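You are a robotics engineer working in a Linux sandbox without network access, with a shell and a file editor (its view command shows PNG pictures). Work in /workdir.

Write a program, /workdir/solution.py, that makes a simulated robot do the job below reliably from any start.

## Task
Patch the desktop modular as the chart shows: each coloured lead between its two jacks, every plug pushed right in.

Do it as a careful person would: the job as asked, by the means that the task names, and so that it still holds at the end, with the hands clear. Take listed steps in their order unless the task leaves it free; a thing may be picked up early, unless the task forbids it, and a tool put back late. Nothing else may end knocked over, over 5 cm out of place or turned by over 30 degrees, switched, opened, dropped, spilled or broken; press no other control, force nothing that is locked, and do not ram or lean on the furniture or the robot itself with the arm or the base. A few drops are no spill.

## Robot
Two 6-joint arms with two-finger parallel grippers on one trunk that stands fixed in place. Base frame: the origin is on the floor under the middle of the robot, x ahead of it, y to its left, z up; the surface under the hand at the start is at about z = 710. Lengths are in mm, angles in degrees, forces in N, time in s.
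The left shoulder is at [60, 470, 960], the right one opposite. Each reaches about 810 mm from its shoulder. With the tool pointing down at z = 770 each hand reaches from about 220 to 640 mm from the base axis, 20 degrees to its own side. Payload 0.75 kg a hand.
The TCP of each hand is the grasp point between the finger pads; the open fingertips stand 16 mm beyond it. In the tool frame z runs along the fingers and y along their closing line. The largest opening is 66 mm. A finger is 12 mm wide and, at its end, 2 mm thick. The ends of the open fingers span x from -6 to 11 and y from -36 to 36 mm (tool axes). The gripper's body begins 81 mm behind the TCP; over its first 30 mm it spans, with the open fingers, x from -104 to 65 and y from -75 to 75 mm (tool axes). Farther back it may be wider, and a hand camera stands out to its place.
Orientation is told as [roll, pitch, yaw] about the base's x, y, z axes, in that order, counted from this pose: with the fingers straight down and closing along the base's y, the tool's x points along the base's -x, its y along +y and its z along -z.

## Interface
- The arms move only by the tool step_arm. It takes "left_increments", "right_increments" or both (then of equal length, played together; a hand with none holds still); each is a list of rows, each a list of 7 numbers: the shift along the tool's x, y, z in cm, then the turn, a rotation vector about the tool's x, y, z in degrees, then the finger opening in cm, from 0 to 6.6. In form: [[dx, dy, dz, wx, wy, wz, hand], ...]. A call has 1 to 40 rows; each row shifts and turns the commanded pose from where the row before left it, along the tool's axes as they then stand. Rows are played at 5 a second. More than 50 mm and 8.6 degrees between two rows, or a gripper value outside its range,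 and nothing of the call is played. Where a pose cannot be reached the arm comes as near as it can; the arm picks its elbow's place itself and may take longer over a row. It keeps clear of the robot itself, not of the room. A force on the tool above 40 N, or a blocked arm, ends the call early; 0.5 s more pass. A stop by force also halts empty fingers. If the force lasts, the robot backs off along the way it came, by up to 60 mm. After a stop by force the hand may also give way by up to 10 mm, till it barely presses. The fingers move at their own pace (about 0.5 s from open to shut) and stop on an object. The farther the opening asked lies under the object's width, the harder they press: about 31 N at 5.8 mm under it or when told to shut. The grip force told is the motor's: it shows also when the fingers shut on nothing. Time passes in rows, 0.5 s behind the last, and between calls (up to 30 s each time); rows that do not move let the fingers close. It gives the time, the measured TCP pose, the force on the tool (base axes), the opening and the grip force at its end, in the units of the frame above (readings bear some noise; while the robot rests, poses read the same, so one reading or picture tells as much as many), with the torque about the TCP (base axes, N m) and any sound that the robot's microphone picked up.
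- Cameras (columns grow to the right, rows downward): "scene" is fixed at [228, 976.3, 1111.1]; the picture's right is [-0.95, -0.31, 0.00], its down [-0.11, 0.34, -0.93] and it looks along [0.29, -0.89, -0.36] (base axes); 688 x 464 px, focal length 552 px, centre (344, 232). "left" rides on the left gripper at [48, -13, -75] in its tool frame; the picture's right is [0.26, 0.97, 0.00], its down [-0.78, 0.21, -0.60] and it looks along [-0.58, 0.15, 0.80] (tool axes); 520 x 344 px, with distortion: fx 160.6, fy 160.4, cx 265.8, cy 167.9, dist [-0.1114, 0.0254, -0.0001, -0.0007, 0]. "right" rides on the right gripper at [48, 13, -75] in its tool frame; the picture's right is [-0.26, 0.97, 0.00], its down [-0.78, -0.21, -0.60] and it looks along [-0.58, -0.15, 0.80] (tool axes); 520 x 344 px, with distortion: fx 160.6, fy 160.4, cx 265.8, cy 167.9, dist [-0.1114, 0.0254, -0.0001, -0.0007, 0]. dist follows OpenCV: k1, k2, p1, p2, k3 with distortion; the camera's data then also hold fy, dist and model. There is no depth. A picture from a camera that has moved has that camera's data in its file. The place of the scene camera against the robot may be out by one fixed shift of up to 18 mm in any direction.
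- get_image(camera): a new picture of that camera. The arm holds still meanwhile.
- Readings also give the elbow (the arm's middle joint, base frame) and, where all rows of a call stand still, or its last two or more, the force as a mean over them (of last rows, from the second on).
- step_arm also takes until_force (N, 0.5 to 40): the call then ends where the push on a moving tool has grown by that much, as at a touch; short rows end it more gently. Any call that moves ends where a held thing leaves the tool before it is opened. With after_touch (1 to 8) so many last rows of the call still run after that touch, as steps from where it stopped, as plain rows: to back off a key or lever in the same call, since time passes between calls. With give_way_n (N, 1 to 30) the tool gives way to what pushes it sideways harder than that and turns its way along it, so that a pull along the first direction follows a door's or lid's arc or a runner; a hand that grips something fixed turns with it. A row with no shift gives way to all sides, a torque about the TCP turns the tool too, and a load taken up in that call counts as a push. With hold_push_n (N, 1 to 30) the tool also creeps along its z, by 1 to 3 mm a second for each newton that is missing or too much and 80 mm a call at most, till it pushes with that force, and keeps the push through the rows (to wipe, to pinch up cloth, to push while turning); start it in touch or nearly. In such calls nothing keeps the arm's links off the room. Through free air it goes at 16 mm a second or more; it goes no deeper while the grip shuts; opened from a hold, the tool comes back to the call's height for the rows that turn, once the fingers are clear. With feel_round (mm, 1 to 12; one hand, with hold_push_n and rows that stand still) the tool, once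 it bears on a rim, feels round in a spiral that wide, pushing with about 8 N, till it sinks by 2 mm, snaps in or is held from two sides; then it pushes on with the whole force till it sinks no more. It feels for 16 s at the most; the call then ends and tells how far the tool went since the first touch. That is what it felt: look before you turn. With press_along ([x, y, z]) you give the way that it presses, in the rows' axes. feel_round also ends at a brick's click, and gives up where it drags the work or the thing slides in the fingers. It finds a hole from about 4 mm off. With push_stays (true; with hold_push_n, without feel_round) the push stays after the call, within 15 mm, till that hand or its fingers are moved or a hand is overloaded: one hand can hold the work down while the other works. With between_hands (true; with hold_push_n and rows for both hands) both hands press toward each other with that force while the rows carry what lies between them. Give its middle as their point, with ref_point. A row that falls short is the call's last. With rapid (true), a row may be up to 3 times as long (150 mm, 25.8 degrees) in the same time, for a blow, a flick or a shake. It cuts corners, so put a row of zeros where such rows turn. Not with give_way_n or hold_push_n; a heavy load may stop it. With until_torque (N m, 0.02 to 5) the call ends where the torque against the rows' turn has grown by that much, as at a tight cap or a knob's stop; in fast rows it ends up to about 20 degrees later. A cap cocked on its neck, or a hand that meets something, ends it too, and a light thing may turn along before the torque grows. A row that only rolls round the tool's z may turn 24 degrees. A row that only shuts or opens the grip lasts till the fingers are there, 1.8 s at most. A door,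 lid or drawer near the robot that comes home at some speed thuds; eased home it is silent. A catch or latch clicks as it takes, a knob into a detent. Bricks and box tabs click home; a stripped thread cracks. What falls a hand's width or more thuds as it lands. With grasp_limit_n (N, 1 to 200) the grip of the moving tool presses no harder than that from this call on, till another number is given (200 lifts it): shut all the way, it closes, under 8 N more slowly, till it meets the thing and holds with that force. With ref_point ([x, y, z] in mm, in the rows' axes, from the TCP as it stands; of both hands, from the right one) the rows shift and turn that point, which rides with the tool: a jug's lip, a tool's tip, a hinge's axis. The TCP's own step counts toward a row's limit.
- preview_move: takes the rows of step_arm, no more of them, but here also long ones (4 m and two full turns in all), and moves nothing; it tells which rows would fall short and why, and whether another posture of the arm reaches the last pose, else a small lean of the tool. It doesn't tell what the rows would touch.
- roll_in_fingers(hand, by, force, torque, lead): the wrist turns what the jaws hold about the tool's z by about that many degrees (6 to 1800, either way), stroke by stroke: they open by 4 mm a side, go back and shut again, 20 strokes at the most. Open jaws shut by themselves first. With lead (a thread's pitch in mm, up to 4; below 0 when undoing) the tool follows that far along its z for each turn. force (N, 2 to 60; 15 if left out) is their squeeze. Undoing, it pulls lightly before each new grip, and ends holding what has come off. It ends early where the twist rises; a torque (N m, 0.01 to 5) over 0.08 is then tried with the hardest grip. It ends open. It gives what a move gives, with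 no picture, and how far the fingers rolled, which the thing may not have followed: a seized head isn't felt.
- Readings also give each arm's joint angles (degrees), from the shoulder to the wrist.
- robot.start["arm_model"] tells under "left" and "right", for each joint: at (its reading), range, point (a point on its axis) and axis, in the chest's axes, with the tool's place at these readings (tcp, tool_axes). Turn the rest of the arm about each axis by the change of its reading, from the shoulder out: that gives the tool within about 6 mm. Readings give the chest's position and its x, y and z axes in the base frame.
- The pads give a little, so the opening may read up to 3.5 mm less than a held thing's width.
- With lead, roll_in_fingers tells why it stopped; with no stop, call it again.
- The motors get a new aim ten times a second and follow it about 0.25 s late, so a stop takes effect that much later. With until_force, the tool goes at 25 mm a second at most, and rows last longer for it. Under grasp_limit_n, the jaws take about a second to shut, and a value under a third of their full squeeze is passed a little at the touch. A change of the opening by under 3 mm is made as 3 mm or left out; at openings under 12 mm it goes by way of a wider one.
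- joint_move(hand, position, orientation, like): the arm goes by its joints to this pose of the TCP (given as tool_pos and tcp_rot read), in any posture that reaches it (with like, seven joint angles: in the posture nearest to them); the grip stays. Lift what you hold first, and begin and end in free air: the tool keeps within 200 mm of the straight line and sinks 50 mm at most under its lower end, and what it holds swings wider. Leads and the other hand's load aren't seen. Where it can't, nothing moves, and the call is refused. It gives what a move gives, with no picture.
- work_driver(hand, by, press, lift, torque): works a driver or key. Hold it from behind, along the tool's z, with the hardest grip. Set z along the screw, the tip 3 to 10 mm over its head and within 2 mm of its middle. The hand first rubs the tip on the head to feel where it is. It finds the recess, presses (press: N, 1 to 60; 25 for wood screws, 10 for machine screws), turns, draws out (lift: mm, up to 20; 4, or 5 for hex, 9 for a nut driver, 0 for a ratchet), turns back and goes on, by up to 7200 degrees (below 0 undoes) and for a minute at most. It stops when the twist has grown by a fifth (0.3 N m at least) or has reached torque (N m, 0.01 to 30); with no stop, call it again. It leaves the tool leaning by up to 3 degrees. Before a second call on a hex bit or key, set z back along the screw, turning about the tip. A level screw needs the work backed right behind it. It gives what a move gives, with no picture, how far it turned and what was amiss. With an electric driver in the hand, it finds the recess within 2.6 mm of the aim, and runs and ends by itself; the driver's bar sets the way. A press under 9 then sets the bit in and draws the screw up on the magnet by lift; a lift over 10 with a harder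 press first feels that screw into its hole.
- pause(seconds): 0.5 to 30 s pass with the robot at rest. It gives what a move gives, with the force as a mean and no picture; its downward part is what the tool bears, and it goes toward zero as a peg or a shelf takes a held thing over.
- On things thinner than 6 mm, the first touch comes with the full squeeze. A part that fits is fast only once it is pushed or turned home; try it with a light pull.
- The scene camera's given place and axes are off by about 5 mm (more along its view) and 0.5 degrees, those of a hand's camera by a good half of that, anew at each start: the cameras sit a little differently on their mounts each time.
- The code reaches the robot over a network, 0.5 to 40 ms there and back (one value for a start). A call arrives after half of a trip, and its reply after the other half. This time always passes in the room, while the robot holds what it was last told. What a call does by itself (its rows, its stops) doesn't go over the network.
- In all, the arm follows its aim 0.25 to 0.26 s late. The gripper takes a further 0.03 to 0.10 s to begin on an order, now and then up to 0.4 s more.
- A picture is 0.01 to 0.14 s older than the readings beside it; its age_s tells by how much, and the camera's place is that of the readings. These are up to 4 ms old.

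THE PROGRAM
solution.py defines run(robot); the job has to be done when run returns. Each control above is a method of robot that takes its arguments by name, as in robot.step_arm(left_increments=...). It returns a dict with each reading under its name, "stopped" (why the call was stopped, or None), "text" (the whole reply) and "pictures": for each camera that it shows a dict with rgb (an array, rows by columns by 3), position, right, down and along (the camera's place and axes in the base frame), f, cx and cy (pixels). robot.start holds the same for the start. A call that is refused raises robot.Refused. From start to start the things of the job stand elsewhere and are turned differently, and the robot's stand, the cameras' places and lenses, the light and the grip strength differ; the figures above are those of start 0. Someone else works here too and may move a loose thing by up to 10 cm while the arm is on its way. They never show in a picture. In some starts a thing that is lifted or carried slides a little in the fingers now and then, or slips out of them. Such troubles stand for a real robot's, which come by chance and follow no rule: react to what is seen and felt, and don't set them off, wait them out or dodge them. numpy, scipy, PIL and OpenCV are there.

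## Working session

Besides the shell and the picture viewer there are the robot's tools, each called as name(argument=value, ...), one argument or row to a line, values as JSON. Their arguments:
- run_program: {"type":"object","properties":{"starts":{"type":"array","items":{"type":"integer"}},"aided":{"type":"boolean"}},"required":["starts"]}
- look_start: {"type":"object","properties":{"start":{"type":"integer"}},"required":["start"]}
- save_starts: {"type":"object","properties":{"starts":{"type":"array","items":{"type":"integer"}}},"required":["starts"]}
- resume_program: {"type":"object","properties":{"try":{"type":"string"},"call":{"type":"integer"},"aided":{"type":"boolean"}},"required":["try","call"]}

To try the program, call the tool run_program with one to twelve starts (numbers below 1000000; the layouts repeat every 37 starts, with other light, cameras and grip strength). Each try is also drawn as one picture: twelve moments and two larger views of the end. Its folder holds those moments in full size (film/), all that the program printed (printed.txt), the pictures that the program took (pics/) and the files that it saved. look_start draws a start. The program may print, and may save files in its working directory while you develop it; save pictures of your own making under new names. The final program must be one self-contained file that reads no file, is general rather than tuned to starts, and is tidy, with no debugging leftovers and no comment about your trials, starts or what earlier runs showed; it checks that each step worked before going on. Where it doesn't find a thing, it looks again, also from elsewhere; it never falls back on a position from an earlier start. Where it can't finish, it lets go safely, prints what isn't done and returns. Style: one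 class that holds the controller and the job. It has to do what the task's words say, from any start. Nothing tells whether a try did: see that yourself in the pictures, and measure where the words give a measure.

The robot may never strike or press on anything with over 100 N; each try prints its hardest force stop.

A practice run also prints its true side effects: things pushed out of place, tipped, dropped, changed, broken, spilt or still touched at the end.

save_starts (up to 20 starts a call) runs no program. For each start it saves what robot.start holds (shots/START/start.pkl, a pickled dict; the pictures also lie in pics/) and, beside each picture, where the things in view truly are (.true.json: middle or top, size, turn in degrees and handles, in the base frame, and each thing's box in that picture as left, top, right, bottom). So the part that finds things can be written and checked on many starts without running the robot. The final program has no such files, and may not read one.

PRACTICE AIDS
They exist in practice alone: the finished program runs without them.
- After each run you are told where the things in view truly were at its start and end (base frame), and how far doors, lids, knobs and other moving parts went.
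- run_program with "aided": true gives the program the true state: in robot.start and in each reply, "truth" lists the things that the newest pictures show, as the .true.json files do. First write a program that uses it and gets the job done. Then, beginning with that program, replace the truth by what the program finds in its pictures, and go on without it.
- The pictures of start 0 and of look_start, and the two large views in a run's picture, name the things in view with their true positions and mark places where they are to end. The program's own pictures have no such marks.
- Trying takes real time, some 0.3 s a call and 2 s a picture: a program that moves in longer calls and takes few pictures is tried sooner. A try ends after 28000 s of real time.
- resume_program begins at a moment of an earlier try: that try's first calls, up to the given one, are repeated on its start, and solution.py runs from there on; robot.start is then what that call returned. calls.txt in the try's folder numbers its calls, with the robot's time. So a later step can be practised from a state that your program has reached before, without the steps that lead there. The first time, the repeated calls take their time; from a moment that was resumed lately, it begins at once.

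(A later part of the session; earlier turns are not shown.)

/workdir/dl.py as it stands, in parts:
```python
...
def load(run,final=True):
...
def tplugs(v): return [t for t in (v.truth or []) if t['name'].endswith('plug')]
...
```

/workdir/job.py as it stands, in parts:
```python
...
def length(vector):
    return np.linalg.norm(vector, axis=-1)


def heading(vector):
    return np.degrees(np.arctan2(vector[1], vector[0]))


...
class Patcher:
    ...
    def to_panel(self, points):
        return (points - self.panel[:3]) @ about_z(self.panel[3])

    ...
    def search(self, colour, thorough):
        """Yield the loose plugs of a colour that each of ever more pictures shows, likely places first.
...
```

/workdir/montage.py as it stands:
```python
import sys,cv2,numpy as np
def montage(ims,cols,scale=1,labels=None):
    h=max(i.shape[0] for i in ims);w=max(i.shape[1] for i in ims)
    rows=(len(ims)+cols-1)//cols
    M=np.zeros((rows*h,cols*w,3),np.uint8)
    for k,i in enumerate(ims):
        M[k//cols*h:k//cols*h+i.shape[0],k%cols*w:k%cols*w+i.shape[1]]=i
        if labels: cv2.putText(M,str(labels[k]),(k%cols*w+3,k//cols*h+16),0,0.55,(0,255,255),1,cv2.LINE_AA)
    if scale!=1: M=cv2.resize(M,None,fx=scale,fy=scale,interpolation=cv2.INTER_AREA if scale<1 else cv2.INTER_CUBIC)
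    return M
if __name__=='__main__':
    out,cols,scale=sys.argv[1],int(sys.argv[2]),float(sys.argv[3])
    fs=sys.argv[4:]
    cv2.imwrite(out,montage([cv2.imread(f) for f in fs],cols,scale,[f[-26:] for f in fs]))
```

```bash
cd /workdir && cat > t_po.py <<'EOF'
import sys
from dl import *
# RUN:colour:lo:hi -> changes in truth of that colour's plugs (panel frame)
for a in sys.argv[1:]:
    run,c,lo,hi=a.split(':'); run=run if 'start' in run else LAST.split('_')[0]+'_start'+run; LAST=run; b,V=load(run); print('==',a); old=None
    for v in V:
        if int(lo)<=v.n<=int(hi):
            T=sorted([round(x) for x in t['centre']]+[t.get('tilt')] for t in tplugs(v) if t['name'].startswith(c))
            if T and any(t not in (old or []) for t in T): print(v.n,v.tag[:9],v.hand[0],str(T).replace(' ','')); old=T+[o for o in (old or []) if all(length(np.array(o[:2])-t[:2])>20 for t in T)]
EOF
python3 t_po.py 034_start145:green:440:1400 112:orange:480:1300; python3 lg.py 034_start130 | grep -n "ora" | cut -c1-260; python3 t_po.py 034_start130:orange:0:2000 | tail -12
```

```text
== 034_start145:green:440:1400
455 grip_stan r [[430,161,766,1],[495,-92,772,1]]
484 grip_stan l [[430,161,766,1],[494,-92,754,1]]
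504 find_plug l [[430,161,757,1],[494,-92,754,1]]
606 measure_h l [[430,161,758,1],[494,-92,754,1]]
767 enter_jac r [[430,161,758,1],[494,-92,754,0]]
873 find_plug r [[430,161,758,1],[494,-93,754,0]]
911 grip_stan r [[430,161,758,0],[494,-92,754,0]]
971 grip_stan l [[400,145,758,0],[488,-101,754,0]]
989 refind_pa l [[386,140,758,0],[484,-103,754,0]]
995 grip_stan l [[386,140,758,0],[484,-103,754,1]]
1021 grip_stan l [[386,140,759,0],[484,-103,754,1]]
1057 grip_stan r [[386,140,759,0],[484,-103,754,0]]
1325 end l [[386,140,758,1],[484,-103,754,0]]
== 112:orange:480:1300
494 grip_stan r [[417,-24,770,1],[501,-147,765,1]]
512 grip_stan r [[417,-23,754,0],[501,-147,765,0]]
531 find_plug r [[417,-23,754,0],[501,-147,756,0]]
895 find_plug l [[417,-23,754,0],[500,-147,756,0]]
1122 grip_stan r [[416,-23,754,1],[500,-147,756,0]]
1140 inspect l [[416,-23,754,1],[501,-147,756,0]]
21:656 ora: L40 [635,430 y81 r-10] m0.3>00HOIST C39,-0 C40,-1 hoist[505,352] T-3 s9:4 s16:5 W1.2/20.4 =00 
22:706 ora: L25 [414,350 y71] m0.8>21 C24,0 T-2 s9:2 s13:3 W1.5/22.0 =21 
23:742 ora: L36 00 m1.4>32 refind[410,11,746,1]T M18@0.9/18 pull0:-1 forget (0, 0) -> None T-4 s9:1 s17:3 W1.4/22.0 =32 
24:781 ora: R36 21 m1.3>50 OOR M15@0.6/13 strain12 strain13 strain14 guideFAIL(5,-4,-1) gripFAIL take_standingFAIL 
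25:802 ora: R46 21 m1.0>50 M20@0.5/13 pull-4~-8 forget (2, 1) -> None T-3 s3:1 T-3,-3,-3,-3,-3,-3,-3 enterFAIL C37,-3 inspect_hold T-4 s8:1 s16~8 M10@0.0/17 unseen s19~11 W0.3/22.0 =50 
26:881 ora: R36 32 m1.6>32 M18@0.9/17 width14.1 push28:5SNAP 
27:899 ora: R36 50 m0.9>50 M20@0.9/19 width13.9 push34~16SNAP 
45:BAD orange (3, 2) [362.0, -22.0, 756.0] 1 
857 measure_h r [[362,-23,767,1],[378,-198,881,98]]
863 enter_jac r [[362,-23,767,1],[447,-146,805,1]]
870 deliver r [[362,-23,767,1],[447,-146,767,1]]
886 grip_stan r [[362,-22,767,2],[448,-146,765,1]]
904 grip_stan r [[362,-22,755,1],[447,-146,765,0]]
927 find_plug l [[362,-22,755,1],[447,-146,754,1]]
978 find_plug l [[362,-22,755,1],[447,-146,754,0]]
1142 grip_stan l [[362,-22,755,1],[447,-146,754,1]]
1434 enter_jac r [[362,-22,756,1],[447,-146,754,1]]
1461 find_plug r [[362,-22,756,1],[447,-146,754,0]]
1593 measure_h l [[362,-22,756,0],[447,-146,754,0]]
1611 deliver l [[362,-22,756,1],[447,-146,754,0]]
```

```bash
cd /workdir && python3 t_po.py 034_start125:blue:770:900; sed -n '/^778/,/^85[0-9]/p' runs/034_start125/log.txt | cut -c1-230; python3 - <<'EOF'
from dl import *
b,V=load('034_start125')
for c in b.calls:
    if 820<=c[0]<=845: r=c[2]; print(c[0],c[1][:5],np.round(r['left_tool_pos']),np.round(r['left_tcp_rot']),np.round(r['left_ft_force']),r.get('heard') or '')
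print([(v.n,v.tag) for v in V if 790<v.n<850])
EOF
```

```text
== 034_start125:blue:770:900
785 find_plug l [[677,436,717,90],[684,475,717,90]]
800 measure_h l [[677,435,717,90],[684,479,775,90]]
809 measure_h l [[378,416,905,81],[497,391,717,90]]
814 enter_jac l [[476,216,807,5],[631,291,718,82]]
831 find_plug l [[487,468,766,3],[570,452,750,7]]
833 find_plug l [[492,664,728,66],[569,645,729,64]]
835 find_plug l [[493,824,7,90],[588,817,7,90]]
778 ==== blue  t 2090 cpu 68 rss 340
787  find_plugs [([684, 475, 717], 90), ([677, 436, 717], 90)] -> (plug([673. 434. 717.] yaw 352 pitch 0 s 1.81), plug([679. 475. 717.] yaw 352 pitch 0 s 1.79))
787  plan_move  -> grasp(left tilt 45 ((0, 0), 'plug([679. 475. 717.] yaw 352 pitch 0 s 1.79)') m 1.0) to (0, 0) HOIST
797  lower at [ 3.2  2.6 -0.5] F [-11.9   1.4  15.4] -> 0.48
798  close_on 12.6 tilt 45.9 pad [-3.   0.   9.9] -> 12.60
800  measure_hold open 12.6 -> hold([45.9 -0.4 -0.4  1.5 -0.7] p 0.88 m 0.85 e 0.88)
800  take_loose  -> True
809  measure_hold open 12.6 -> hold([40.5 -0.5  0.5  1.5  1.1] p 0.90 m 0.90 e 0.86)
809  hoist ([508.7 396.3 717. ]) -> None
814  ring 3 [ 1.2 -0.1  0.1]
817  T [-0.4  0.1 -2.1]
819  slide 7 6:1(-1.0,-0.5) 9:2(-0.7,-0.5)
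822  slide 12 9:1(-1.0,-0.1) 10~8(-0.4,0.8) 10~11(-0.3,0.2)
822  enter_jack (0, 0) q [  13.   42.   94. -119.  -61.   51.] -> ([472.1 211.1 744.1], 10.09)
825  is_caught 1.2/12.3 -> True
828  deliver  -> (0, 0)
828 ==== blue  t 2240 cpu 72 rss 340
834    heard thud, thud
839  find_plugs [([588, 817, 7], 90), ([493, 824, 7], 90)] -> []
839  plan_move  -> grasp(left tilt 36 (0, 0) m 1.2) to (0, 0) HOIST
842  measure_standing (0, 0)[] -> (11.59, 0.02)
848  close_on 25.8  -> 0.00
851  grip_standing  -> None
820 step_ [456. 219. 796.] [   2.  -49. -109.] [-8.  2.  8.] 
821 step_ [457. 218. 795.] [   1.  -50. -109.] [-1.  1. 12.] 
822 step_ [456. 218. 795.] [   2.  -50. -109.] [ 3. -0. 18.] 
823 step_ [457. 218. 795.] [   0.  -50. -107.] [-15.   3.   5.] 
824 step_ [456. 218. 795.] [   3.  -50. -110.] [1. 2. 8.] 
825 step_ [456. 218. 795.] [   2.  -50. -109.] [2. 2. 9.] 
826 step_ [456. 218. 795.] [   2.  -50. -109.] [-4.  1.  2.] 
827 step_ [456. 218. 795.] [   2.  -50. -110.] [-2.  1. -0.] 
828 step_ [463. 244. 866.] [   3.  -49. -110.] [ 2. -0. -7.] 
829 step_ [501. 308. 907.] [ 31. -39. -66.] [ 2.  2. -3.] 
830 step_ [534. 402. 891.] [-4. -3. -5.] [-11.   1.  -2.] 
832 step_ [529. 698. 830.] [-26.  -4.  -6.] [-14. -10.   1.] 
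834 step_ [540. 571. 847.] [20. -4. -4.] [13.  0. -4.] thud, thud
836 step_ [506. 358. 898.] [-4. -3. -5.] [ 1. -0. -7.] 
838 step_ [641. 362. 889.] [-7. -3. 16.] [-20.   3.  -2.] 
840 step_ [468. 218. 856.] [  6. -51. -98.] [-6.  2.  3.] 
841 step_ [467. 240. 809.] [  6. -50. -95.] [1. 0. 4.] 
843 step_ [472. 235. 791.] [  5. -50. -95.] [-7.  2.  6.] 
844 step_ [469. 236. 791.] [  5. -50. -94.] [ 9. -1. -7.] 
845 step_ [470. 219. 785.] [  6. -50. -98.] [-7.  2.  4.] 
[(800, 'measure_hold'), (809, 'measure_hold'), (814, 'enter_jack'), (831, 'find_plugs'), (833, 'find_plugs'), (835, 'find_plugs'), (837, 'find_plugs'), (839, 'find_plugs'), (842, 'grip_standing')]
```

```bash
cd /workdir && sed -n 330,565p src/30_class.py | sed -n '/def look(/,/def find_rings\|def match_rings\|def calibrate/p' | head -70; sed -n '/def park/,/^$/p' src/30_class.py;  sed -n '/def find_plugs/,$p' src/40_plugs.py
```

```text
    def look(self, hand, eye, target, spin=0.0, margin=45.0):
        """Take a picture of a target from about that eye; None if the hand can't get there."""
        self.park(OTHER[hand])
        eye, target = np.array(eye, float), np.array(target, float)
        inward = unit((SHOULDER * [1, -SIDE[hand], 1] - eye) * [1, 1, 0])
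        for back in (0, 30, 60, 100, 150):
            posture = self.look_posture(hand, eye + back * (inward + 0.3 * UP), target,
                                        [spin + more for more in (0, 20, -20, 45, -45)], margin)
            if posture is not None and self.travel(hand, posture):
                return self.picture(hand)
        return None

    def park(self, hand):
        home = np.array([330.0, 430.0 * SIDE[hand], 990.0])
        if hand not in self.parked and self.travel(hand, min(inverse(hand, home, TOOL_DOWN), key=lambda q: abs(q[3]))):
            self.parked.add(hand)

    # ---- The panel, and the arms' errors

    def match_rings(self, view, reach):
    def park(self, hand):
        home = np.array([330.0, 430.0 * SIDE[hand], 990.0])
        if hand not in self.parked and self.travel(hand, min(inverse(hand, home, TOOL_DOWN), key=lambda q: abs(q[3]))):
            self.parked.add(hand)

    def find_plugs(self, colour, thorough):
        """The loose plugs of a lead, each seen from two sides."""
        wanted = 2 - len(self.jacks_with(colour))
        for first, guesses in self.search(colour, thorough):
            for aside in (90, -90):
                second = self.look_down(guesses[0].centre, 200, aside)
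                if second is None:
                    continue
                self.add_cues(second, colour)
                plugs = [self.fit_pair(first, second, guess) for guess in guesses[:wanted + 1]]
                plugs = sorted((plug for plug in plugs if plug), key=lambda plug: -plug.score)[:wanted]
                if plugs:
                    self.last_seen[colour] = [plug.centre for plug in plugs]
                    return plugs
        return []

    def fit_pair(self, first, second, guess):
        """Fit a loose plug to two pictures, flat on its support or higher up along the first line of sight."""
        up_sight = (first.position - guess.middle) / (first.position - guess.middle)[2]
        lowest = self.desk_z() + BARREL_RADIUS - guess.middle[2]
        starts = np.array([[*(guess.middle + rise * up_sight), guess.values[3], pitch]
                           for rise in np.arange(lowest, 50, 3) for pitch in (-36, -24, -12, 0, 12, 24, 36)])
        axes = direction(starts[:, 3], starts[:, 4])
        best = starts[loose_plug_score([first, second], starts[:, :3] - BARREL_MIDDLE * axes, axes).argmax()]
        flat = self.fit_lying([second], guess.values, (4, 4, 0, 3, 0))
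        if flat.score > 1.0 and length(flat.middle - guess.middle) < 5 and abs(wrap(flat.values[3] - guess.values[3])) < 5:
            return flat
        plug = self.fit_lying([first, second], best, (3, 3, 3, 5, 7))
        return plug if plug.score > 0.8 and plug.parts[0] > 0.25 and plug.parts[3] > 0.8 else None

    def sight_jack(self, view, jack):
        """Where a picture shows the mouth of a jack, going by the rings around it; None if it can't tell."""
        if not self.match_rings(view, 9):
            return None
        place = self.jack_place(jack)
        rings = self.from_panel(JACK_PLACES[view.jacks]) - place

        def misses(error):
            pixels = project(view, place + error[:3] + rings @ turn(error[3:]).T)
            return np.concatenate([(pixels - view.pixels).ravel() / 0.5, error / (3, 3, 2.5, 0.4, 0.4, 0.4)])

        error = least_squares(misses, np.zeros(6), loss="soft_l1").x
        return place + error[:3] if length(error[:2]) < 7 else None

    def shows_plug(self, view, jack):
        return self.measure_standing(view, jack, self.jack_place(jack))[1] > 0.55

    def measure_standing(self, view, jack, mouth):
        """How deep a picture shows the plug in a jack, near the depth that it is thought to have, and how clearly."""
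        self.add_cues(view, self.standing[jack])
        depths = self.depth_in(jack) + np.arange(-7, 5.1, 0.5)
        centres = mouth + (PLUG_TIP - depths[:, None]) * UP
        sight, paint, _, _ = sample_plug(view, centres, np.tile(-UP, (len(depths), 1)))
        best = np.argmax(sight["barrel"] * (paint["barrel"] - 0.33 * paint["collar"] - 0.33 * paint["relief"]))
        return depths[best], sight["barrel"][best] * (paint["barrel"][best] - 0.5 * paint["by barrel"][best])
```

```bash
cd /workdir && python3 lg.py 034_start126; python3 lg.py 034_start123
```

```text
P[413,7,746,-2] 
53 yel: L45 [581,281 y1] m1.3>01HOIST C44,-0 C44,2 hoist[543,346] T-1,1,1,1,1,1,1,0 enterFAIL C38,2 inspect_hold T-2,-0,-1,-1,-1,-1,-1,-2 enterFAIL C29,1 inspect_hold T-3 s7:1 s12:7 W2.3/22.0 =00 
167 yel: L33 [564,373 y55] m1.2>01 C50,0 C38,-1 inspect_hold T-0 clear_mouth T-1,-0,-0,-3 s8:1 s13:9 W1.1/11.9 =01 
225 yel: L36 00 m1.4>10 M14@0.8/13 pull3:-5 forget (0, 0) -> None T-2 s9:1 s18~9 M17@0.5/13 unseen s20~10 W1.2/22.0 =10 
262 yel: L36 01 m1.0>01 M14@0.9/13 push32:15SNAP 
284 yel: L54 10 m1.4>10 M21@1.0/19 push32:14SNAP 
303 pur: R33 [665,-257 y24] m0.9>50HOIST C34,2 C34,2 hoist[587,-335] T-2,-4 s9:2 s13~8 W0.6/22.0 =50 
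354 pur: R45 [573,-278 y-16] m1.4>51 width6.1 take_looseFAIL 
371 pur: R40 [605,-276 y-17] m1.3>51 C41,18 C41,18 inspect_hold LAY[588,-336,716] 
399 pur: R33 [592,-329 y-30] m1.2>51 C37,1 T-3 s10:3 s12:4 W2.0/22.0 =51 
434 pur: R36 50 m1.4>42 M16@0.8/15 pull-9~-16 forget (5, 0) -> None C16,6 inspect_hold hoverFAIL enterFAIL C16,6 inspect_hold hoverFAIL enterFAIL C15,6 inspect_hold T1,1,-1 s9:2 s14:7 W2.6/22.0 =50 
488 pur: R54 50 m1.2>42 M17@0.8/15 pull1~-11 forget (5, 0) -> None C49,-1 inspect_hold T0 clear_mouth T-2,-2,-4 s9:1 s12:5 M14@0.0/12 unseen s18~11 W0.2/21.1 =42 
550 pur: R36 51 m1.5>51 M11@0.6/12 push28:9SNAP 
571 pur: L36 42 m1.5>42 M20@0.9/20 push31:12SNAP 
592 gre: R45 [490,-341 y24] m1.4>50HOIST C46,1 C46,1 hoist[507,-333] T-2 s9:2 s14:3 W1.0/22.0 =50 
640 gre: R54 50 m1.2>50HOIST M16@0.7/14 pull2:-8 forget (5, 0) -> None C54,-0(p0.8 m0.5 e0.9) hoist[507,-333] T-3 s10:3 s12:2 W1.3/8.8 =50 
681 gre: R33 [577,-329 y-59] m0.8>21 C33,-8 T-2,-2,-0,-1,-0,-2 s8:3 s13:4 W0.1/22.0 =21 
744 gre: R54 50 m1.0>40 M13@0.6/12 pull4:-2 forget (5, 0) -> None T1,1,-1 s10:1 s17:5 W0.4/15.2 =40 
784 gre: L36 21 m1.6>02 M14@0.8/14 pull-3:-5 forget (2, 1) -> None T0,-0,-0,-0,-0,-1,-0,-0 enterFAIL C30,1 inspect_hold T-4 s10:1 s15:5 M22@0.4/18 unseen s20:1 W0.3/22.0 =02 
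862 gre: R54 40 m1.4>40 M20@0.9/18 push32:8SNAP 
881 gre: L36 02 m1.3>02 M19@0.8/19 push30:13SNAP 
900 ora: L45 [578,295 y12] m1.4>00HOIST C45,-1 C45,1 hoist[463,348] T-2 s8:4 s14:7 W1.3/20.6 =00 
949 ora: L36 00 m1.4>00HOIST M16@0.9/15 pull-6:-10 forget (0, 0) -> None C37,-2 hoist[463,348] T-2 s8:2 s12:5 W1.3/15.1 =00 
995 ora: L33 [489,363 y51] m1.2>21 C32,-1(p0.9 m0.8 e0.6) T-2,0,0,-2 s8:1 s14:2 W1.2/22.0 =21 
1045 ora: L36 00 m1.2>32 M16@0.8/15 pull-6:-10 forget (0, 0) -> None C35,-0 inspect_hold T-2 s2:1 T-1,-5 s9:2 s16:7 W0.4/22.0 =32 
1096 ora: R36 21 m1.0>50 M15@0.9/15 pull-10:-13 forget (2, 1) -> None C31,-0 inspect_hold T-3 s9:1 s16:1 M14@0.0/18 unseen s19:1 W1.2/22.0 =50 
1135 ora: R36 32 m1.6>32 M18@0.9/18 push30:7SNAP 
1155 ora: R54 50 m1.0>50 M21@0.9/19 push32:8SNAP 
1177 blu: OOR L45 [524,445 y19] m1.4>00HOIST C45,1 C46,-1 hoist[503,347] T-1,1,-3 s7:1 s15:4 W1.2/14.7 =00 
1233 blu: L33 [457,323 y47] m0.9>31 C32,-0 T-2 s9:4 s14~8 W1.0/22.0 =31 
1272 blu: L36 00 m1.2>22 strain67 SNAG[409,13,870] M13@0.0 width0.0 gripFAIL take_standingFAIL 
1288 blu: L36 00 m1.0>22 M29@-0.0 width0.0 forget (0, 0) -> None gripFAIL take_standingFAIL 
1300 blu: FORCE SNAG[471,196,857] heard thud R54 31 m1.1>52HOIST M10@0.2/14 pull1:-1 forget (3, 1) -> None FORCE SNAG[410,-24,858] travelFAIL hoist[379,218] SNAG T-2 STOP:and): the held thing left the tool; the commanded pose  s9:2 enterFAIL inspect_hold LAY[414,-22,851] 
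1345 blu: NO MOVE 
1369 red: R45 [520,-475 y1 r10] m1.0>52HOIST C48,3(p0.8 m0.5 e0.8) C48,3 inspect_hold C48,2 hoist[507,-333] T-4 s8:1 s15:2 W0.9/20.8 =52 
1417 red: R45 [454,-295 y-19] m1.4>30 C46,1 T-4 s10:3 s15~8 W-0.0/22.0 =30 
1456 red: R36 52 m1.6>12 M18@0.9 pull-2:-3 forget (5, 2) -> None strain16 SNAG[361,-146,865] travelFAIL travelFAIL hoverFAIL enterFAIL travelFAIL travelFAIL travelFAIL travelFAIL travelFAIL travelFAIL inspect_hold T-4 s8:1 s14:2 W1.1/17.1 =52 
1489 red: R36 52 m1.5>12 M14@0.8 pull-2~-9 forget (5, 2) -> None strain16 strain15 strain15 guideFAIL(-5,4,3) hoverFAIL enterFAIL C27,0 inspect_hold strain20 SNAG[382,133,911] strain19 SNAG[379,134,910] FORCE SNAG[373,133,910] travelFAIL strain24 SNAG[369,134,910] strain20 SNAG[364,135,909] strain20 FORCE SNAG[393,76,879] travelFAIL hoverFAIL enterFAIL C35,0 inspect_hold travelFAIL travelFAIL hoverFAIL enterFAIL OOR SNAG[361,107,914] C36,1 inspect_hold travelFAIL travelFAIL hoverFAIL enterFAIL C36,0 inspect_hold travelFAIL travelFAIL travelFAIL travelFAIL travelFAIL travelFAIL travelFAIL travelFAIL LAY[383,162,828] 
1542 red: FORCE SNAG[368,138,882] L54 30 m1.4>00HOIST M10@0.0 width3.4 gripFAIL take_standingFAIL 
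1574 red: L54 30 m1.3>00HOIST M22@0.0 width0.0 forget (3, 0) -> None gripFAIL take_standingFAIL 
1593 red: R15 [357,-227 y-146 r-19] m-1.2>52HOIST take_looseFAIL 
1607 red: R33 [412,-293 y-73] m0.8>52HOIST C35,14 C35,15 inspect_hold C35,14 C35,14 inspect_hold hoist[507,-333] FORCE LAY[428,-331,718] 
1662 red: R40 [415,-310 y-168] m0.9>52HOIST C41,-1(p0.8 m0.5 e0.8) C41,-0 inspect_hold C40,-1 hoist[507,-333] T-0 clear_mouth T-4 s8:1 s13:2 W1.3/8.4 =52 
1718 red: R45 [513,-276 y42] m1.4>30 C46,0 T-4 s8:1 s13:2 W0.1/22.0 =30 
1754 red: L36 52 m1.0>12 M14@0.8/15 pull-1~-7 forget (5, 2) -> None T-0,1,1,1,1,-1 s7:1 s8~10 enterFAIL C34,1 inspect_hold T-2 s7:1 s14:6 M13@0.1 unseen s19:6 W0.9/8.7 =12 
1836 red: L54 30 m1.0>30 M15@0.8 push37~12SNAP 
1857 blu: NO MOVE 
1863 red: L36 12 m1.3>12 M19@0.9 push30:16SNAP 
1881 blu: NO MOVE 
1886 blu: NO MOVE 
1890 blu: NO MOVE 
BAD blue (0, 2) [377.0, 221.0, 719.0] 94 
BAD blue (3, 2) [390.0, -26.0, 757.0] 75 
TRUE OK 8 believed 10
P[458,110,748,-1] 
62 yel: L45 [562,363 y-2] m1.3>01HOIST C47,-1 C47,-1 hoist[482,432] T-4 s8:1 s16~9 W1.5/22.0 =01 
97 yel: L45 [461,424 y21] m1.4>10 C42,12 C42,11 inspect_hold LAY[603,420,722] 
127 yel: L40 [592,423 y33] m1.3>10 C39,-0 T-3 s9:4 s17~7 M20@0.8/17 seen push30~16SNAP =10 
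163 yel: L36 01 m1.6>01 M18@0.9/17 push30:8SNAP 
179 pur: R45 [539,-189 y-1] m1.4>51HOIST C46,1 C46,2 hoist[484,-249] T-2 s10:3 s14:7 W1.5/22.0 =51 
224 pur: R33 [446,-185 y-35] m1.1>42 C34,1 T0,-3 s9:3 s16~9 M14@0.2/14 unseen s19:9 W1.7/21.0 =42 
270 pur: R36 51 m1.5>51 M14@0.7/14 push31:9SNAP 
288 pur: L36 42 m1.6>42 M20@0.9/20 push29~15SNAP 
310 gre: R45 [579,-220 y0] m1.3>52HOIST C46,2 C46,3 hoist[504,-250] T-3 s10:2 s13:4 W1.5/21.3 =52 
356 gre: R33 [451,-230 y-51] m0.9>40 C35,0 T-3 s8:1 s16:4 W1.8/22.0 =40 
391 gre: L36 52 m1.6>02 M11@0.8/11 pull-0:-5 forget (5, 2) -> None T-3 s9:3 s13:5 M9@0.0/15 unseen s22:12 W1.0/22.0 =02 
433 gre: R54 40 m1.3>40 M16@0.9/15 push32:11SNAP 
453 gre: L36 02 m1.6>02 M23@0.9/23 push30:8SNAP 
472 ora: L45 [710,402 y13] m1.2>00HOIST C46,-0 C46,-2 hoist[482,432] T-0,-0,-4 s9:1 s12:6 W0.8/8.2 =00 
527 ora: L36 00 m1.4>00HOIST M16@0.8/14 pull-1:-4 forget (0, 0) -> None C38,-2 hoist[482,432] T-3 s10:3 s17~9 W1.2/13.9 =00 
572 ora: L25 [476,441 y76] m0.8>32 C29,-1 T-2 s8:5 s11~12 W0.6/22.0 =32 
612 ora: L36 00 m1.2>52 M18@0.9/17 pull-0:-9 forget (0, 0) -> None T-3 s11:2 s12:1 W0.7/22.0 =52 
645 ora: R36 52 m1.6>50 M12@0.9/11 pull-1:-3 forget (5, 2) -> None T-2 s2:1 T-2,-6 s9:1 s17:2 M4@0.0/9 unseen s19~8 W0.4/22.0 =50 
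688 ora: L36 32 m1.6>32 M9@0.9/9 push29:17SNAP 
712 ora: R36 50 m1.2>50 M20@0.9/19 push30:9SNAP 
732 blu: L45 [546,506 y10] m1.3>00HOIST C46,0 C46,1 hoist[502,431] T-4 s8:1 s13:2 W0.9/10.8 =00 
779 blu: L54 00 m1.2>00HOIST M14@0.8/14 pull1:-6 forget (0, 0) -> None C54,1 hoist[502,431] T-2 s9:2 s13:4 W0.9/14.3 =00 
822 blu: L33 [485,440 y72] m0.7>31 C39,-2 T-2 s10:4 s12:2 W1.0/22.0 =31 
859 blu: L36 00 m1.0>22 strain52 SNAG[436,89,866] M14@0.7/11 pull3:-1 forget (0, 0) -> None T-3 s5:3 T-3,-4,-3,-3,-6 s9:2 s12:5 M15@0.4/12 unseen s21~10 W0.7/22.0 =22 
921 blu: L54 31 m1.2>31 M13@0.9/12 push31:16SNAP 
941 blu: L36 22 m1.6>22 M21@0.9/21 push31:8SNAP 
957 red: R45 [590,-345 y4] m1.2>52HOIST C46,5 C46,4 hoist[504,-250] T-2 s2:1 T-1,-5 s10:3 s15~9 W1.2/15.3 =52 
1014 red: R33 [445,-232 y-53] m0.9>21 C36,0 hoverFAIL enterFAIL C38,0 inspect_hold T-2 s3:4 T-3,-7 s7:1 s13:6 W0.9/26.8 =21 
1062 red: L54 52 m1.4>30 M18@0.9 FORCE pull1:-30 take_standingFAIL 
1090 red: L54 21 m1.4>30 refind[443,94,746,-3]T M15@0.7 pull3~-8 forget (2, 1) -> None T-0,-2 s8:1 s9~11 enterFAIL C51,1(p0.8 m0.2 e0.7) inspect_hold refind[443,94,746,-3]T T-2 s3:1 T-6 s8:1 s15~8 W0.2/22.0 =30 
1168 red: L36 52 m1.4>12 M17@-0.0 width0.0 gripFAIL take_standingFAIL 
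1180 red: L54 52 m1.1>12 M15@0.0 strain15 strain20 guideFAIL(-9,-3,-3) forget (5, 2) -> None gripFAIL take_standingFAIL 
1190 red: L54 30 m0.6>00HOIST refind[443,94,746,-3]T M18@0.9 pull1:-4 forget (3, 0) -> None FORCE SNAG[473,57,848] travelFAIL hoist[392,-58] SNAG FORCE SNAG[471,59,846] FORCE SNAG[471,60,845] FORCE SNAG[468,61,845] travelFAIL FORCE SNAG[467,63,844] FORCE SNAG[467,63,843] FORCE SNAG[465,65,841] travelFAIL hoverFAIL enterFAIL travelFAIL travelFAIL travelFAIL travelFAIL travelFAIL travelFAIL inspect_hold FORCE SNAG[464,66,839] FORCE SNAG[462,66,839] FORCE SNAG[460,67,838] travelFAIL FORCE SNAG[459,67,838] FORCE SNAG[457,65,842] FORCE SNAG[456,66,841] travelFAIL hoverFAIL enterFAIL travelFAIL travelFAIL travelFAIL travelFAIL travelFAIL travelFAIL inspect_hold FORCE SNAG[454,64,843] FORCE SNAG[453,64,842] FORCE SNAG[452,63,844] travelFAIL FORCE SNAG[450,62,847] FORCE SNAG[449,61,847] FORCE SNAG[448,61,847] travelFAIL hoverFAIL enterFAIL travelFAIL travelFAIL travelFAIL travelFAIL travelFAIL travelFAIL inspect_hold FORCE SNAG[448,61,847] FORCE SNAG[447,62,847] FORCE SNAG[448,62,847] travelFAIL FORCE SNAG[447,62,847] FORCE SNAG[447,62,847] FORCE SNAG[447,62,847] travelFAIL hoverFAIL enterFAIL travelFAIL travelFAIL travelFAIL travelFAIL travelFAIL travelFAIL inspect_hold LAY[446,59,821] 
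1301 red: NO MOVE 
1309 red: R15 [390,-34,753 y-55 r19] m-1.6>52HOIST C11,-1 C17,-2 hoist[504,-250] OOR T-4 s8:1 s18~9 W0.7/22.0 =52 
1359 red: R45 [562,-296 y-1] m1.3>30 FORCE width18.1 take_looseFAIL 
1380 red: R45 [563,-298 y-2] m0.6>30 C46,2 T-1,-2 s1:5 T-1,-3 s8:3 s14~11 W0.3/22.0 =30 
1433 red: L36 52 m1.1>12 M17@0.9 pull-10~-9 forget (5, 2) -> None T-2 s7:1 s15~9 M19@0.1 unseen s18:11 W1.2/22.0 =12 
1477 red: L36 12 m1.6>12 M20@0.9 push30:20SNAP 
1493 red: R54 30 m-0.5>30 M14@0.5 width13.5 FORCE push35:24 W-0.0/22.0 
1527 red: L62 30 m-1.3>30 M32@0.5 T1 STOP:nd): the held thing left the tool; the commanded pose i SWEEP+-0[-11.9  0.4 18.4] strain13 strain13 guideFAIL(4,5,-1) gripFAIL 
1568 red: L62 30 m-1.7>30 M20@0.6 T2 STOP:nd): the held thing left the tool; the commanded pose i SWEEP+-0[-0.7 0. 21.9] push34~8SNAP M32@0.8/29 M34@0.1/30 M31@0.8 M30@0.9/30 M23@0.4/30 M30@0.3/29 M25@0.4 M30@0.8/29 M23@0.2/29 M30@0.9/30 M26@0.5/30 M32@0.8/30 M32@0.7/30 M30@0.9/30 M30@0.9/29 M28@0.6 M27@0.7/29 M31@0.8/30 M35@-0.0/29 M33@0.3/29 M23@0.0/29 M26@0.8/29 M29@0.6/29 push32~24 inspect 
TRUE OK 10 believed 12
```

```bash
cd /workdir && cat > t_bad.py <<'EOF'
import sys,subprocess,re
# only the moves with trouble
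for run in sys.argv[1:]:
    run=run if 'start' in run else LAST.split('_')[0]+'_start'+run; LAST=run
    L=subprocess.run(['python3','lg.py',run],capture_output=True,text=True).stdout.split('\n'); print('==',run,L[0])
    for l in L[1:]:
        if re.search('FAIL|SNAG|FORCE|LAY|NO MOVE|STOP|heard|SWEEP|BAD|ASTRAY',l) or re.search(r' \d\d m\S+HOIST',l) or re.search(r'push\S+\d W',l):
            l=re.sub(r'( travelFAIL){2,}',' travelFAIL*',l); l=re.sub(r'( M\d+@[-\d.]+(/\d+)?){4,}',' M..',l); l=re.sub(r' (s\d+[:~]\d+|W[-\d.]+/[\d.]+|forget \(\d, \d\) -> None)','',l); print(l[:420])
EOF
python3 t_bad.py 034_start115 117 119 120 122 130 133
```

```text
== 034_start115 P[424,-114,738,0] 
145 pur: R45 [590,-380 y3] m1.2>51HOIST C45,1 heard thud C47,1 hoist[508,-444] T-2 =51 
318 gre: R36 52 m1.6>52HOIST M12@0.9/12 pull3:-1 C36,0 hoist[508,-444] T-3 =52 
398 gre: R36 52 m1.5>02 M13@0.8/14 pull1~-7 T0,0,0,0,0,-1 enterFAIL C35,0 inspect_hold T-3 M6@0.0/14 unseen =02 
770 blu: L40 [435,174 y-97] m1.3>31 C42,1(p0.9 m0.3 e0.7) C62,6(p1.0 m0.5 e0.8) inspect_hold hoverFAIL enterFAIL C63,7(p0.9 m0.5 e0.8) inspect_hold hoverFAIL enterFAIL C66,8(p0.9 m0.5 e0.8) inspect_hold LAY[465,163,782] 
799 blu: R54 00 m0.4>52HOIST M19@0.8/17 strain14 strain23 guideFAIL(-3,-5,-14) gripFAIL take_standingFAIL 
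815 blu: R54 00 m0.3>52HOIST M18@0.7/17 strain12 strain17 guideFAIL(-0,-4,-4) gripFAIL take_standingFAIL 
836 blu: R54 00 m-0.0>52HOIST M20@0.7/17 strain18 guideFAIL(1,-8,-9) gripFAIL take_standingFAIL 
858 blu: R54 00 m-0.1>52HOIST M19@0.3/17 strain12 FORCE pull16~-11 take_standingFAIL 
885 blu: L25 [408,132,723 y145 r10] m-0.0>11 width11.2 take_looseFAIL 
1027 blu: R54 31 m1.2>31 OOR M17@0.5/17 width14.6 push38:10 
1080 blu: R62 31 m0.4>31 M20@0.2/16 T1 SWEEP+-0[20.9 -1.1 21.1] push38~19 
1309 blu: R62 31 m-0.0>31 M28@0.4/27 SWEEP-180[-21.  1.9 22.7] width13.8 push29~9SNAP M.. OOR M.. inspect 
== 034_start117 P[412,6,744,-7] 
374 red: R36 50 m1.3>50HOIST M11@0.6 pull4:-3 C37,2 hoist[528,-351] T-5 =50 
843 ora: L36 00 m1.4>00HOIST M16@0.8/17 pull-3:-7 C37,-0 hoist[494,339] T0,-2 =00 
986 ora: R54 21 m1.1>50 OOR M16@0.9/16 pull-2:-7 T-1,-4 enterFAIL C52,-2 inspect_hold T-4 M6@0.0/13 unseen =50 
1138 blu: L36 00 m1.2>00HOIST M15@0.7/16 pull0:-4 C36,-1 hoist[494,339] T0,-0 =00 
1182 blu: L36 00 m1.0>00HOIST M15@0.8/16 pull4~-8 C36,1 hoist[494,339] T-2 =00 
1227 blu: L36 00 m1.0>00HOIST M16@0.6/17 pull-1:-4 C36,0 hoist[494,339] T-6 =00 
1269 blu: L36 00 m0.8>00HOIST M13@0.8/14 pull2:-6 C36,-0 hoist[494,339] T-1,-1,0,-0,1,0,1,-3 =00 
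== 034_start119 P[422,-118,742,2] 
101 pur: R36 51 m1.6>51HOIST M15@0.7/15 pull3:-1 C36,-1 hoist[533,-470] T-2,-7 =51 
143 pur: R45 [585,-469 y23] m1.4>42 width4.8 take_looseFAIL 
161 pur: R40 [604,-490 y-26] m1.2>42 C46,2 T0,0,0,0,-0,-0,-0,-1 enterFAIL C38,2 inspect_hold T-2 M20@0.2/18 unseen =42 
318 yel: L45 [492,207 y-4] m1.4>10 width8.7 take_looseFAIL 
441 gre: R36 52 m1.6>52HOIST M16@0.9/15 pull-1:-2 C36,-1 hoist[493,-456] T1,-1 =52 
669 blu: R54 00 m0.8>52HOIST M15@0.7/14 pull-3~-8 C51,-0 hoist[493,-456] T-2 =52 
839 red: R45 [694,-544 y-31] m1.3>52HOIST width9.0 take_looseFAIL 
986 red: L36 12 m1.6>12 M12@0.8 push25:21 
1037 red: R46 12 m0.9>12 M23@0.8 T0 SWEEP+-10[ 6.8 2.9 25. ] width14.3 push27:24 
1079 red: L46 12 m0.8>12 M25@0.6 SWEEP-180[-22.3 -6.1 21.7] push29~29 
1113 red: R62 12 m0.7>12 M25@0.8 T2 STOP:and): the held thing left the tool; the commanded pose  SWEEP+30[-8.1 -3. 23.4] push30~29 
1153 red: R46 12 m0.6>12 M23@0.8 SWEEP--160[-19.3  5.  27.8] FORCE push27~30 
1182 red: L62 12 m0.6>12 refind[422,-118,742,2]T M25@0.9 T5 SWEEP+-40[25.5 1.7 25.1] push30:10SNAP 
== 034_start120 P[427,6,746,-2] 
100 yel: L33 [415,329 y61] m0.9>10 C32,-0 T-2 M20@0.7/19 seen push27:20 =10 
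166 yel: L54 10 m0.6>10 M28@0.9/27 T1 SWEEP+-10[20.2 -0.3 24.9] push29:10SNAP 
197 gre: R45 [532,-305 y1] m1.3>50HOIST FORCE width18.6 take_looseFAIL 
440 red: R33 [496,-311 y-28] m1.2>30 FORCE width16.0 take_looseFAIL 
457 red: R36 50 m1.5>50HOIST M12@0.8 pull-3:-1 C37,-0 hoist[509,-352] T-3 =50 
669 ora: L36 00 m1.4>00HOIST M18@0.8/17 pull-3:-11 C31,-2 hoist[495,330] T0,0,0,0,-0,-0,-0,-0 enterFAIL C19,-2 inspect_hold T0,-5 =00 
751 ora: L36 00 m0.9>00HOIST M15@0.8/14 pull2:-2 C33,-3 hoist[495,330] T-2 =00 
1010 blu: L36 00 m0.7>00HOIST M14@0.7/15 pull4~-9 C37,-2 hoist[495,330] T-3 =00 
1240 pur: R36 51 m1.6>51HOIST M13@0.9/14 pull3~-8 C35,0 hoist[509,-352] T-5 =51 
1284 pur: R36 51 m1.5>51HOIST M13@0.8/13 pull3:-8 C37,-0 hoist[509,-352] T-2 =51 
1333 pur: R25 [450,-341 y-89] m0.2>42 take_looseFAIL 
1348 pur: R36 51 m1.4>51HOIST M18@0.8/17 pull1:-5 C35,0 hoist[509,-352] T-2 =51 
1395 pur: R33 [578,-298 y-31] m0.9>42 C32,1 T-2 M20@0.9/16 seen push21~23 =42 
== 034_start122 P[376,-51,741,3] 
401 gre: R54 50 m1.3>52HOIST M14@0.8/12 width13.0 gripFAIL take_standingFAIL 
419 gre: R36 50 m1.2>50HOIST M12@0.6/13 pull1:-1 C34,1 hoist[457,-395] T-2 T-5 =50 
582 ora: L45 [581,313 y-27] m1.2>00HOIST C46,1(p0.5 m0.5 e0.8) C46,-1 inspect_hold C40,0 hoist[550,289] T-0,-1,-1,-1,-1,-0,-1,-0 enterFAIL C46,-0 inspect_hold T-4 =00 
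669 ora: R54 00 m0.7>50HOIST M19@0.9/18 strain12 FORCE pull11~-14 take_standingFAIL 
694 ora: R54 00 m0.6>50HOIST M18@0.9/17 pull-13:-11 C58,7(p0.6 m0.7 e0.6) C53,-1 inspect_hold hoist[457,-395] T-2 =50 
756 ora: R36 50 m1.0>50HOIST M13@0.9/12 pull2:-1 C38,-1 hoist[457,-395] T-3 =50 
801 ora: R36 50 m1.0>50HOIST M15@0.6/14 pull2:-1 C37,-1 hoist[457,-395] T-3 =50 
846 ora: R40 [545,-411 y-51 r10] m0.9>32 take_looseFAIL 
868 ora: R33 [563,-394 y-49] m0.9>21 width14.8 take_looseFAIL 
884 ora: R40 [562,-401 y-46] m-0.0>32 take_looseFAIL 
932 ora: R54 21 m1.6>32 M13@0.7/12 strain14 strain15 strain14 guideFAIL(6,-3,0) gripFAIL take_standingFAIL 
1132 red: L54 30 m0.9>30 M16@0.9/14 push30~22 
1179 red: R62 30 m-0.0>30 M27@0.7/27 T1 SWEEP+-50[ 3.3 -1.9 27.8] push31~10SNAP 
1264 blu: L36 00 m1.0>00HOIST M10@0.8/10 pull2:-4 C38,2 hoist[490,287] T-2 T-2,-8 =00 
1396 blu: R54 31 m0.7>31 M13@0.4/9 push28~24 
1441 blu: R62 31 m-0.2>31 M20@0.4/22 T4 SWEEP+-0[-1. -1.9 27.1] push39~27SNAP 
== 034_start130 P[408,10,746,1] 
87 yel: L36 01 m1.6>01HOIST M14@0.9/13 pull3:-4 C38,-2 hoist[505,352] T-2 =01 
122 yel: L45 [525,303 y4] m1.4>10 C45,11 C46,12 inspect_hold LAY[467,349,722] 
152 yel: L33 [471,348 y41] m1.2>10 C24,8 C25,8 inspect_hold LAY[427,350,721] 
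180 yel: L33 [439,382 y69] m0.9>10 take_looseFAIL 
192 yel: L40 [453,393 y79] m0.4>10 width10.5 take_looseFAIL 
207 yel: L36 01 m1.5>01HOIST M16@1.0/16 pull1:-2 C37,-2 hoist[505,352] T-1,1,1,-0 =01 
489 gre: R54 50 m1.3>52HOIST M14@0.8/14 pull-2:-3 C55,0 hoist[494,-328] T-3 =52 
781 ora: R36 21 m1.3>50 OOR M15@0.6/13 strain12 strain13 strain14 guideFAIL(5,-4,-1) gripFAIL take_standingFAIL 
802 ora: R46 21 m1.0>50 M20@0.5/13 pull-4~-8 T-3 T-3,-3,-3,-3,-3,-3,-3 enterFAIL C37,-3 inspect_hold T-4 M10@0.0/17 unseen =50 
975 blu: heard thud L36 00 m1.2>00HOIST M16@0.8/17 pull2:-1 C38,-1 hoist[505,352] T2,3,2,3,4,4,4,0 enterFAIL C36,1 inspect_hold T-3 =00 
1137 blu: L36 00 m0.8>22 refind[410,11,746,1]T M16@0.8/17 pull-1:-3 T-1,0,-0,-0,0,-0,-0,-1 enterFAIL C25,-0 inspect_hold hoverFAIL enterFAIL C25,1 inspect_hold T-1,0,-2 =00 
1224 blu: L36 00 m0.8>22 M16@0.6/18 width14.7 gripFAIL take_standingFAIL 
1418 red: R54 52 m1.4>30 M11@0.6 pull3:-2 T-0,-1,-2 T-3ASTRAY enterFAIL inspect_hold LAY[448,-16,796] 
1459 red: R36 12 m1.2>52HOIST M15@1.0 pull-2~-10 C34,1 hoist[494,-328] refind[410,11,746,1]T T-3 =52 
1520 red: R40 [553,-302 y-17] m1.3>12 FORCE width15.8 take_looseFAIL 
BAD orange (3, 2) [362.0, -22.0, 756.0] 1 
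== 034_start133 P[491,17,744,-3] 
92 pur: R45 [507,-319 y23] m1.2>42 C66,12(p0.4 m0.4 e0.5) C64,22(p0.7 m0.7 e0.5) inspect_hold LAY[442,-265,786] 
372 gre: R33 [470,-303 y-54] m1.2>40 C33,-0 T-1,0,-1,0 guideFAIL(-3,-1,-7) enterFAIL C33,0 inspect_hold T-1,-1,-1,-4 =40 
767 ora: L36 00 m1.2>00HOIST M12@0.9/12 pull-4~-8 C29,-1(p0.5 m0.9 e0.9) hoist[524,348] T-0,0,-1 T-0,-0,-2 =00 
836 ora: L36 00 m1.1>00HOIST M19@0.8/17 pull-10:-10 C38,-2 hoist[524,348] T-0,-1,1,0,-1 T1,-2 =00 
1134 red: R45 [473,-312 y-38] m1.4>30 take_looseFAIL 
1260 red: L36 30 m-0.0>30 M18@0.6 strain13 strain14 strain13 guideFAIL(-4,-3,-0) gripFAIL 
1276 red: R54 30 m-0.0>30 M19@0.5 push29:24 FORCE FORCE SNAG[511,-33,779] FORCE STOP:he held thing left the tool; the commanded pose is now  SNAG[511,-32,778] FORCE SNAG[512,-32,779] travelFAIL M.. FORCE SNAG[513,-31,778] M.. inspect 
```

```bash
cd /workdir && cat t_land.py; cat t_plan.py
```

```text
from dl import *
import re
for run in sys.argv[1:]:
    b,V=load(run); L=open(run+'/log.txt').read().split('\n'); c=None
    for i,l in enumerate(L):
        m=re.match(r'(\d+) ==== (\w+)',l)
        if m: c=m[2]
        m=re.match(r'(\d+)  hoist \((\[.*?\])\) ->',l)
        if not m: continue
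        n=int(m[1]); P=np.array([float(x) for x in m[2][1:-1].split()]); S=np.array([1,np.sign(P[1]-b.panel[1])])
        def seen(vs):
            for v in vs:
                for t in tplugs(v):
                    if t['name'].startswith(c) and t['centre'][2]<745: return f"{((np.array(t['centre'][:2])-P[:2])*S).round().astype(int).tolist()} y{S[1]*((t['yaw']+180)%180-90):.0f}"
            return '-'
        nxt=next((k for k in L[i:] if 'plan_move' in k),''); n2=int(nxt.split()[0]) if nxt else 1e9
        d=next((re.search(r'deliver +-> (.*)',k)[1] for k in L[i:] if 'deliver' in k),'')
        print(run[14:],n,c[:3],b.to_panel(P)[:2].round(),'after',seen([v for v in V if n-1<=v.n<=n]),'|',d,seen([v for v in V if n<v.n<=n2 and v.tag=='find_plugs'][::-1]),'REHOIST' if 'HOIST' in nxt else re.sub(r'.*tilt (\d+).* m (\S+)\) to.*',r't\1 m\2',nxt))
from dl import *
import json,time,job
class R: start={**{h+k:v for h in HANDS for k,v in (('_tool_pos',[400,0,900]),('_tcp_rot',[0,0,0]),('_joint angles',[30,18,0,85,0,78,30]))}}
W={'yellow':[(0,1),(1,0)],'green':[(0,2),(4,0)],'red':[(1,2),(3,0)],'blue':[(2,2),(3,1)],'orange':[(3,2),(5,0)],'purple':[(4,2),(5,1)]}
def things(n):
    T=[]
    for f in glob.glob(f'shots/{n}/pics/*.true.json'):
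        for t in json.load(open(f))['things']:
            if all(t['name']!=u['name'] or length(np.array(t['centre'])-u['centre'])>5 for u in T): T.append(t)
    return T
job.HOIST_COST=float(sys.argv[1])
for n in map(int,sys.argv[2:]):
    t0=time.time(); b0,V=load(f'runs/011_start{n}'); b=Patcher(R); b.panel=b0.panel; b.chart=(max(b.panel[0]+190,620),b.panel[1],0); b.wiring=W
    T=things(n); P={c:[SimpleNamespace(centre=np.array([*t['centre'][:2],b.desk_z()+t['centre'][2]-710]),axis=direction((t['yaw']+180)%180-90,0.),colour=c) for t in T if t['name']==c+' patch plug'] for c in W}
    for c in W:
        if len(P[c])<2: s=1 if c in('yellow','orange','blue') else -1; P[c]=[SimpleNamespace(centre=np.array([620,b.panel[1]+s*y,b.desk_z()+7]),axis=direction(0.,0.),colour=c) for y in (380,420)]
    b.find_plugs=lambda c,thorough:P[c]; b.last_seen={c:[p.centre for p in P[c]] for c in W}; out=[]; N=0
    for c in b.lead_order():
        s=c[0].upper()+':'
        for k in range(8):
            if b.is_patched(c): break
            b.in_work=c; m=b.plan_move(c); N+=1
            if not m: s+=' FAIL'; break
            g,j=m.grasp,m.jack
            if not j: s+=f' NOJACK {[(p.centre.round(),p.axis.round(1)) for p in P[c]]} {b.standing} m{g.merit:.1f}'; break
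            pass; s+=f' {g.hand[0]}{g.hold.values[0]:.0f}{"H" if m.hoist else ""}>{j[0]}{j[1]}'+(f'({m.grasp.merit:.1f})' if g.merit<.8 else '')
            b.setbacks['hoist',c]+=bool(g.jack) and m.hoist
            if g.jack: del b.standing[g.jack]
            else: P[c]=[p for p in P[c] if p is not g.plug]
            for p in P[c]:
                if m.hoist: p.centre,p.axis=b.landing_place(g.hand,c),direction(0.,0.)
                o=(p.centre-b.jack_place(j))*[1,1,0]
                if length(o)>LEAD_DRAG+15: p.centre=b.dragged(p.centre,j); p.axis=unit(o)
            if {j,*b.jacks_with(c)}==set(W[c]): b.seated.add(j)
            b.standing[j]=c; b.depths[j]=12; b.last_seen[c]=[p.centre for p in P[c]]
        out.append(s)
    print(n,b.panel.round(),N,f'{time.time()-t0:.0f}s',' | '.join(out))
```

```bash
cd /workdir && cat > t_land.py <<'EOF'
from dl import *
import re
rows=[]
for run in sys.argv[1:]:
    b,V=load(run); L=open(run+'/log.txt').read().split('\n'); c=None; first={}
    for i,l in enumerate(L):
        m=re.match(r'(\d+) ==== (\w+)',l)
        if m: c=m[2]
        m=re.match(r'(\d+)  hoist \((\[.*?\])\) ->',l)
        if not m: continue
        n=int(m[1]); P=np.array([float(x) for x in m[2][1:-1].split()]); S=np.array([1,np.sign(P[1]-b.panel[1])])
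        def seen(vs):
            for v in vs:
                for t in tplugs(v):
                    if t['name'].startswith(c) and t['centre'][2]<745: return f"{((np.array(t['centre'][:2])-P[:2])*S).round().astype(int).tolist()}y{S[1]*((t['yaw']+180)%180-90):.0f}".replace(' ','')
            return '-'
        nxt=next((k for k in L[i:] if 'plan_move' in k),''); n2=int(nxt.split()[0]) if nxt else 1e9
        d=next((re.search(r'deliver +-> (.*)',k)[1] for k in L[i:] if 'deliver' in k),'')
        hv=[v for v in V if n<v.n<=n2 and v.tag=='enter_jack']; az=(heading(-hv[-1].tool[1][:,2]*[1,S[1],1]))%360 if hv else -1
        J=eval(d) if d and d!='None' else None; J=J and (J[0] if S[1]>0 else 5-J[0],J[1])
        rows.append((str(J),round(az),run[14:],c[:1]+('' if c not in first else '*'),f'x{b.to_panel(P)[0]:.0f}',seen([v for v in V if n-1<=v.n<=n]),'>',seen([v for v in V if n<v.n<=n2 and v.tag=='find_plugs'][::-1]),'REH' if 'HOIST' in nxt else re.sub(r'.*tilt (\d+).* m (\S+)\) to.*',r't\1',nxt)[:8])); first[c]=1
for r in sorted(rows): print(*r[:1],*r[1:],sep=' ')
EOF
python3 t_land.py runs/034_start* | sed 's/(0, \(.\))/\1/' | paste - - | column -t -s$'\t'
```

```text
bash: column: command not found
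```

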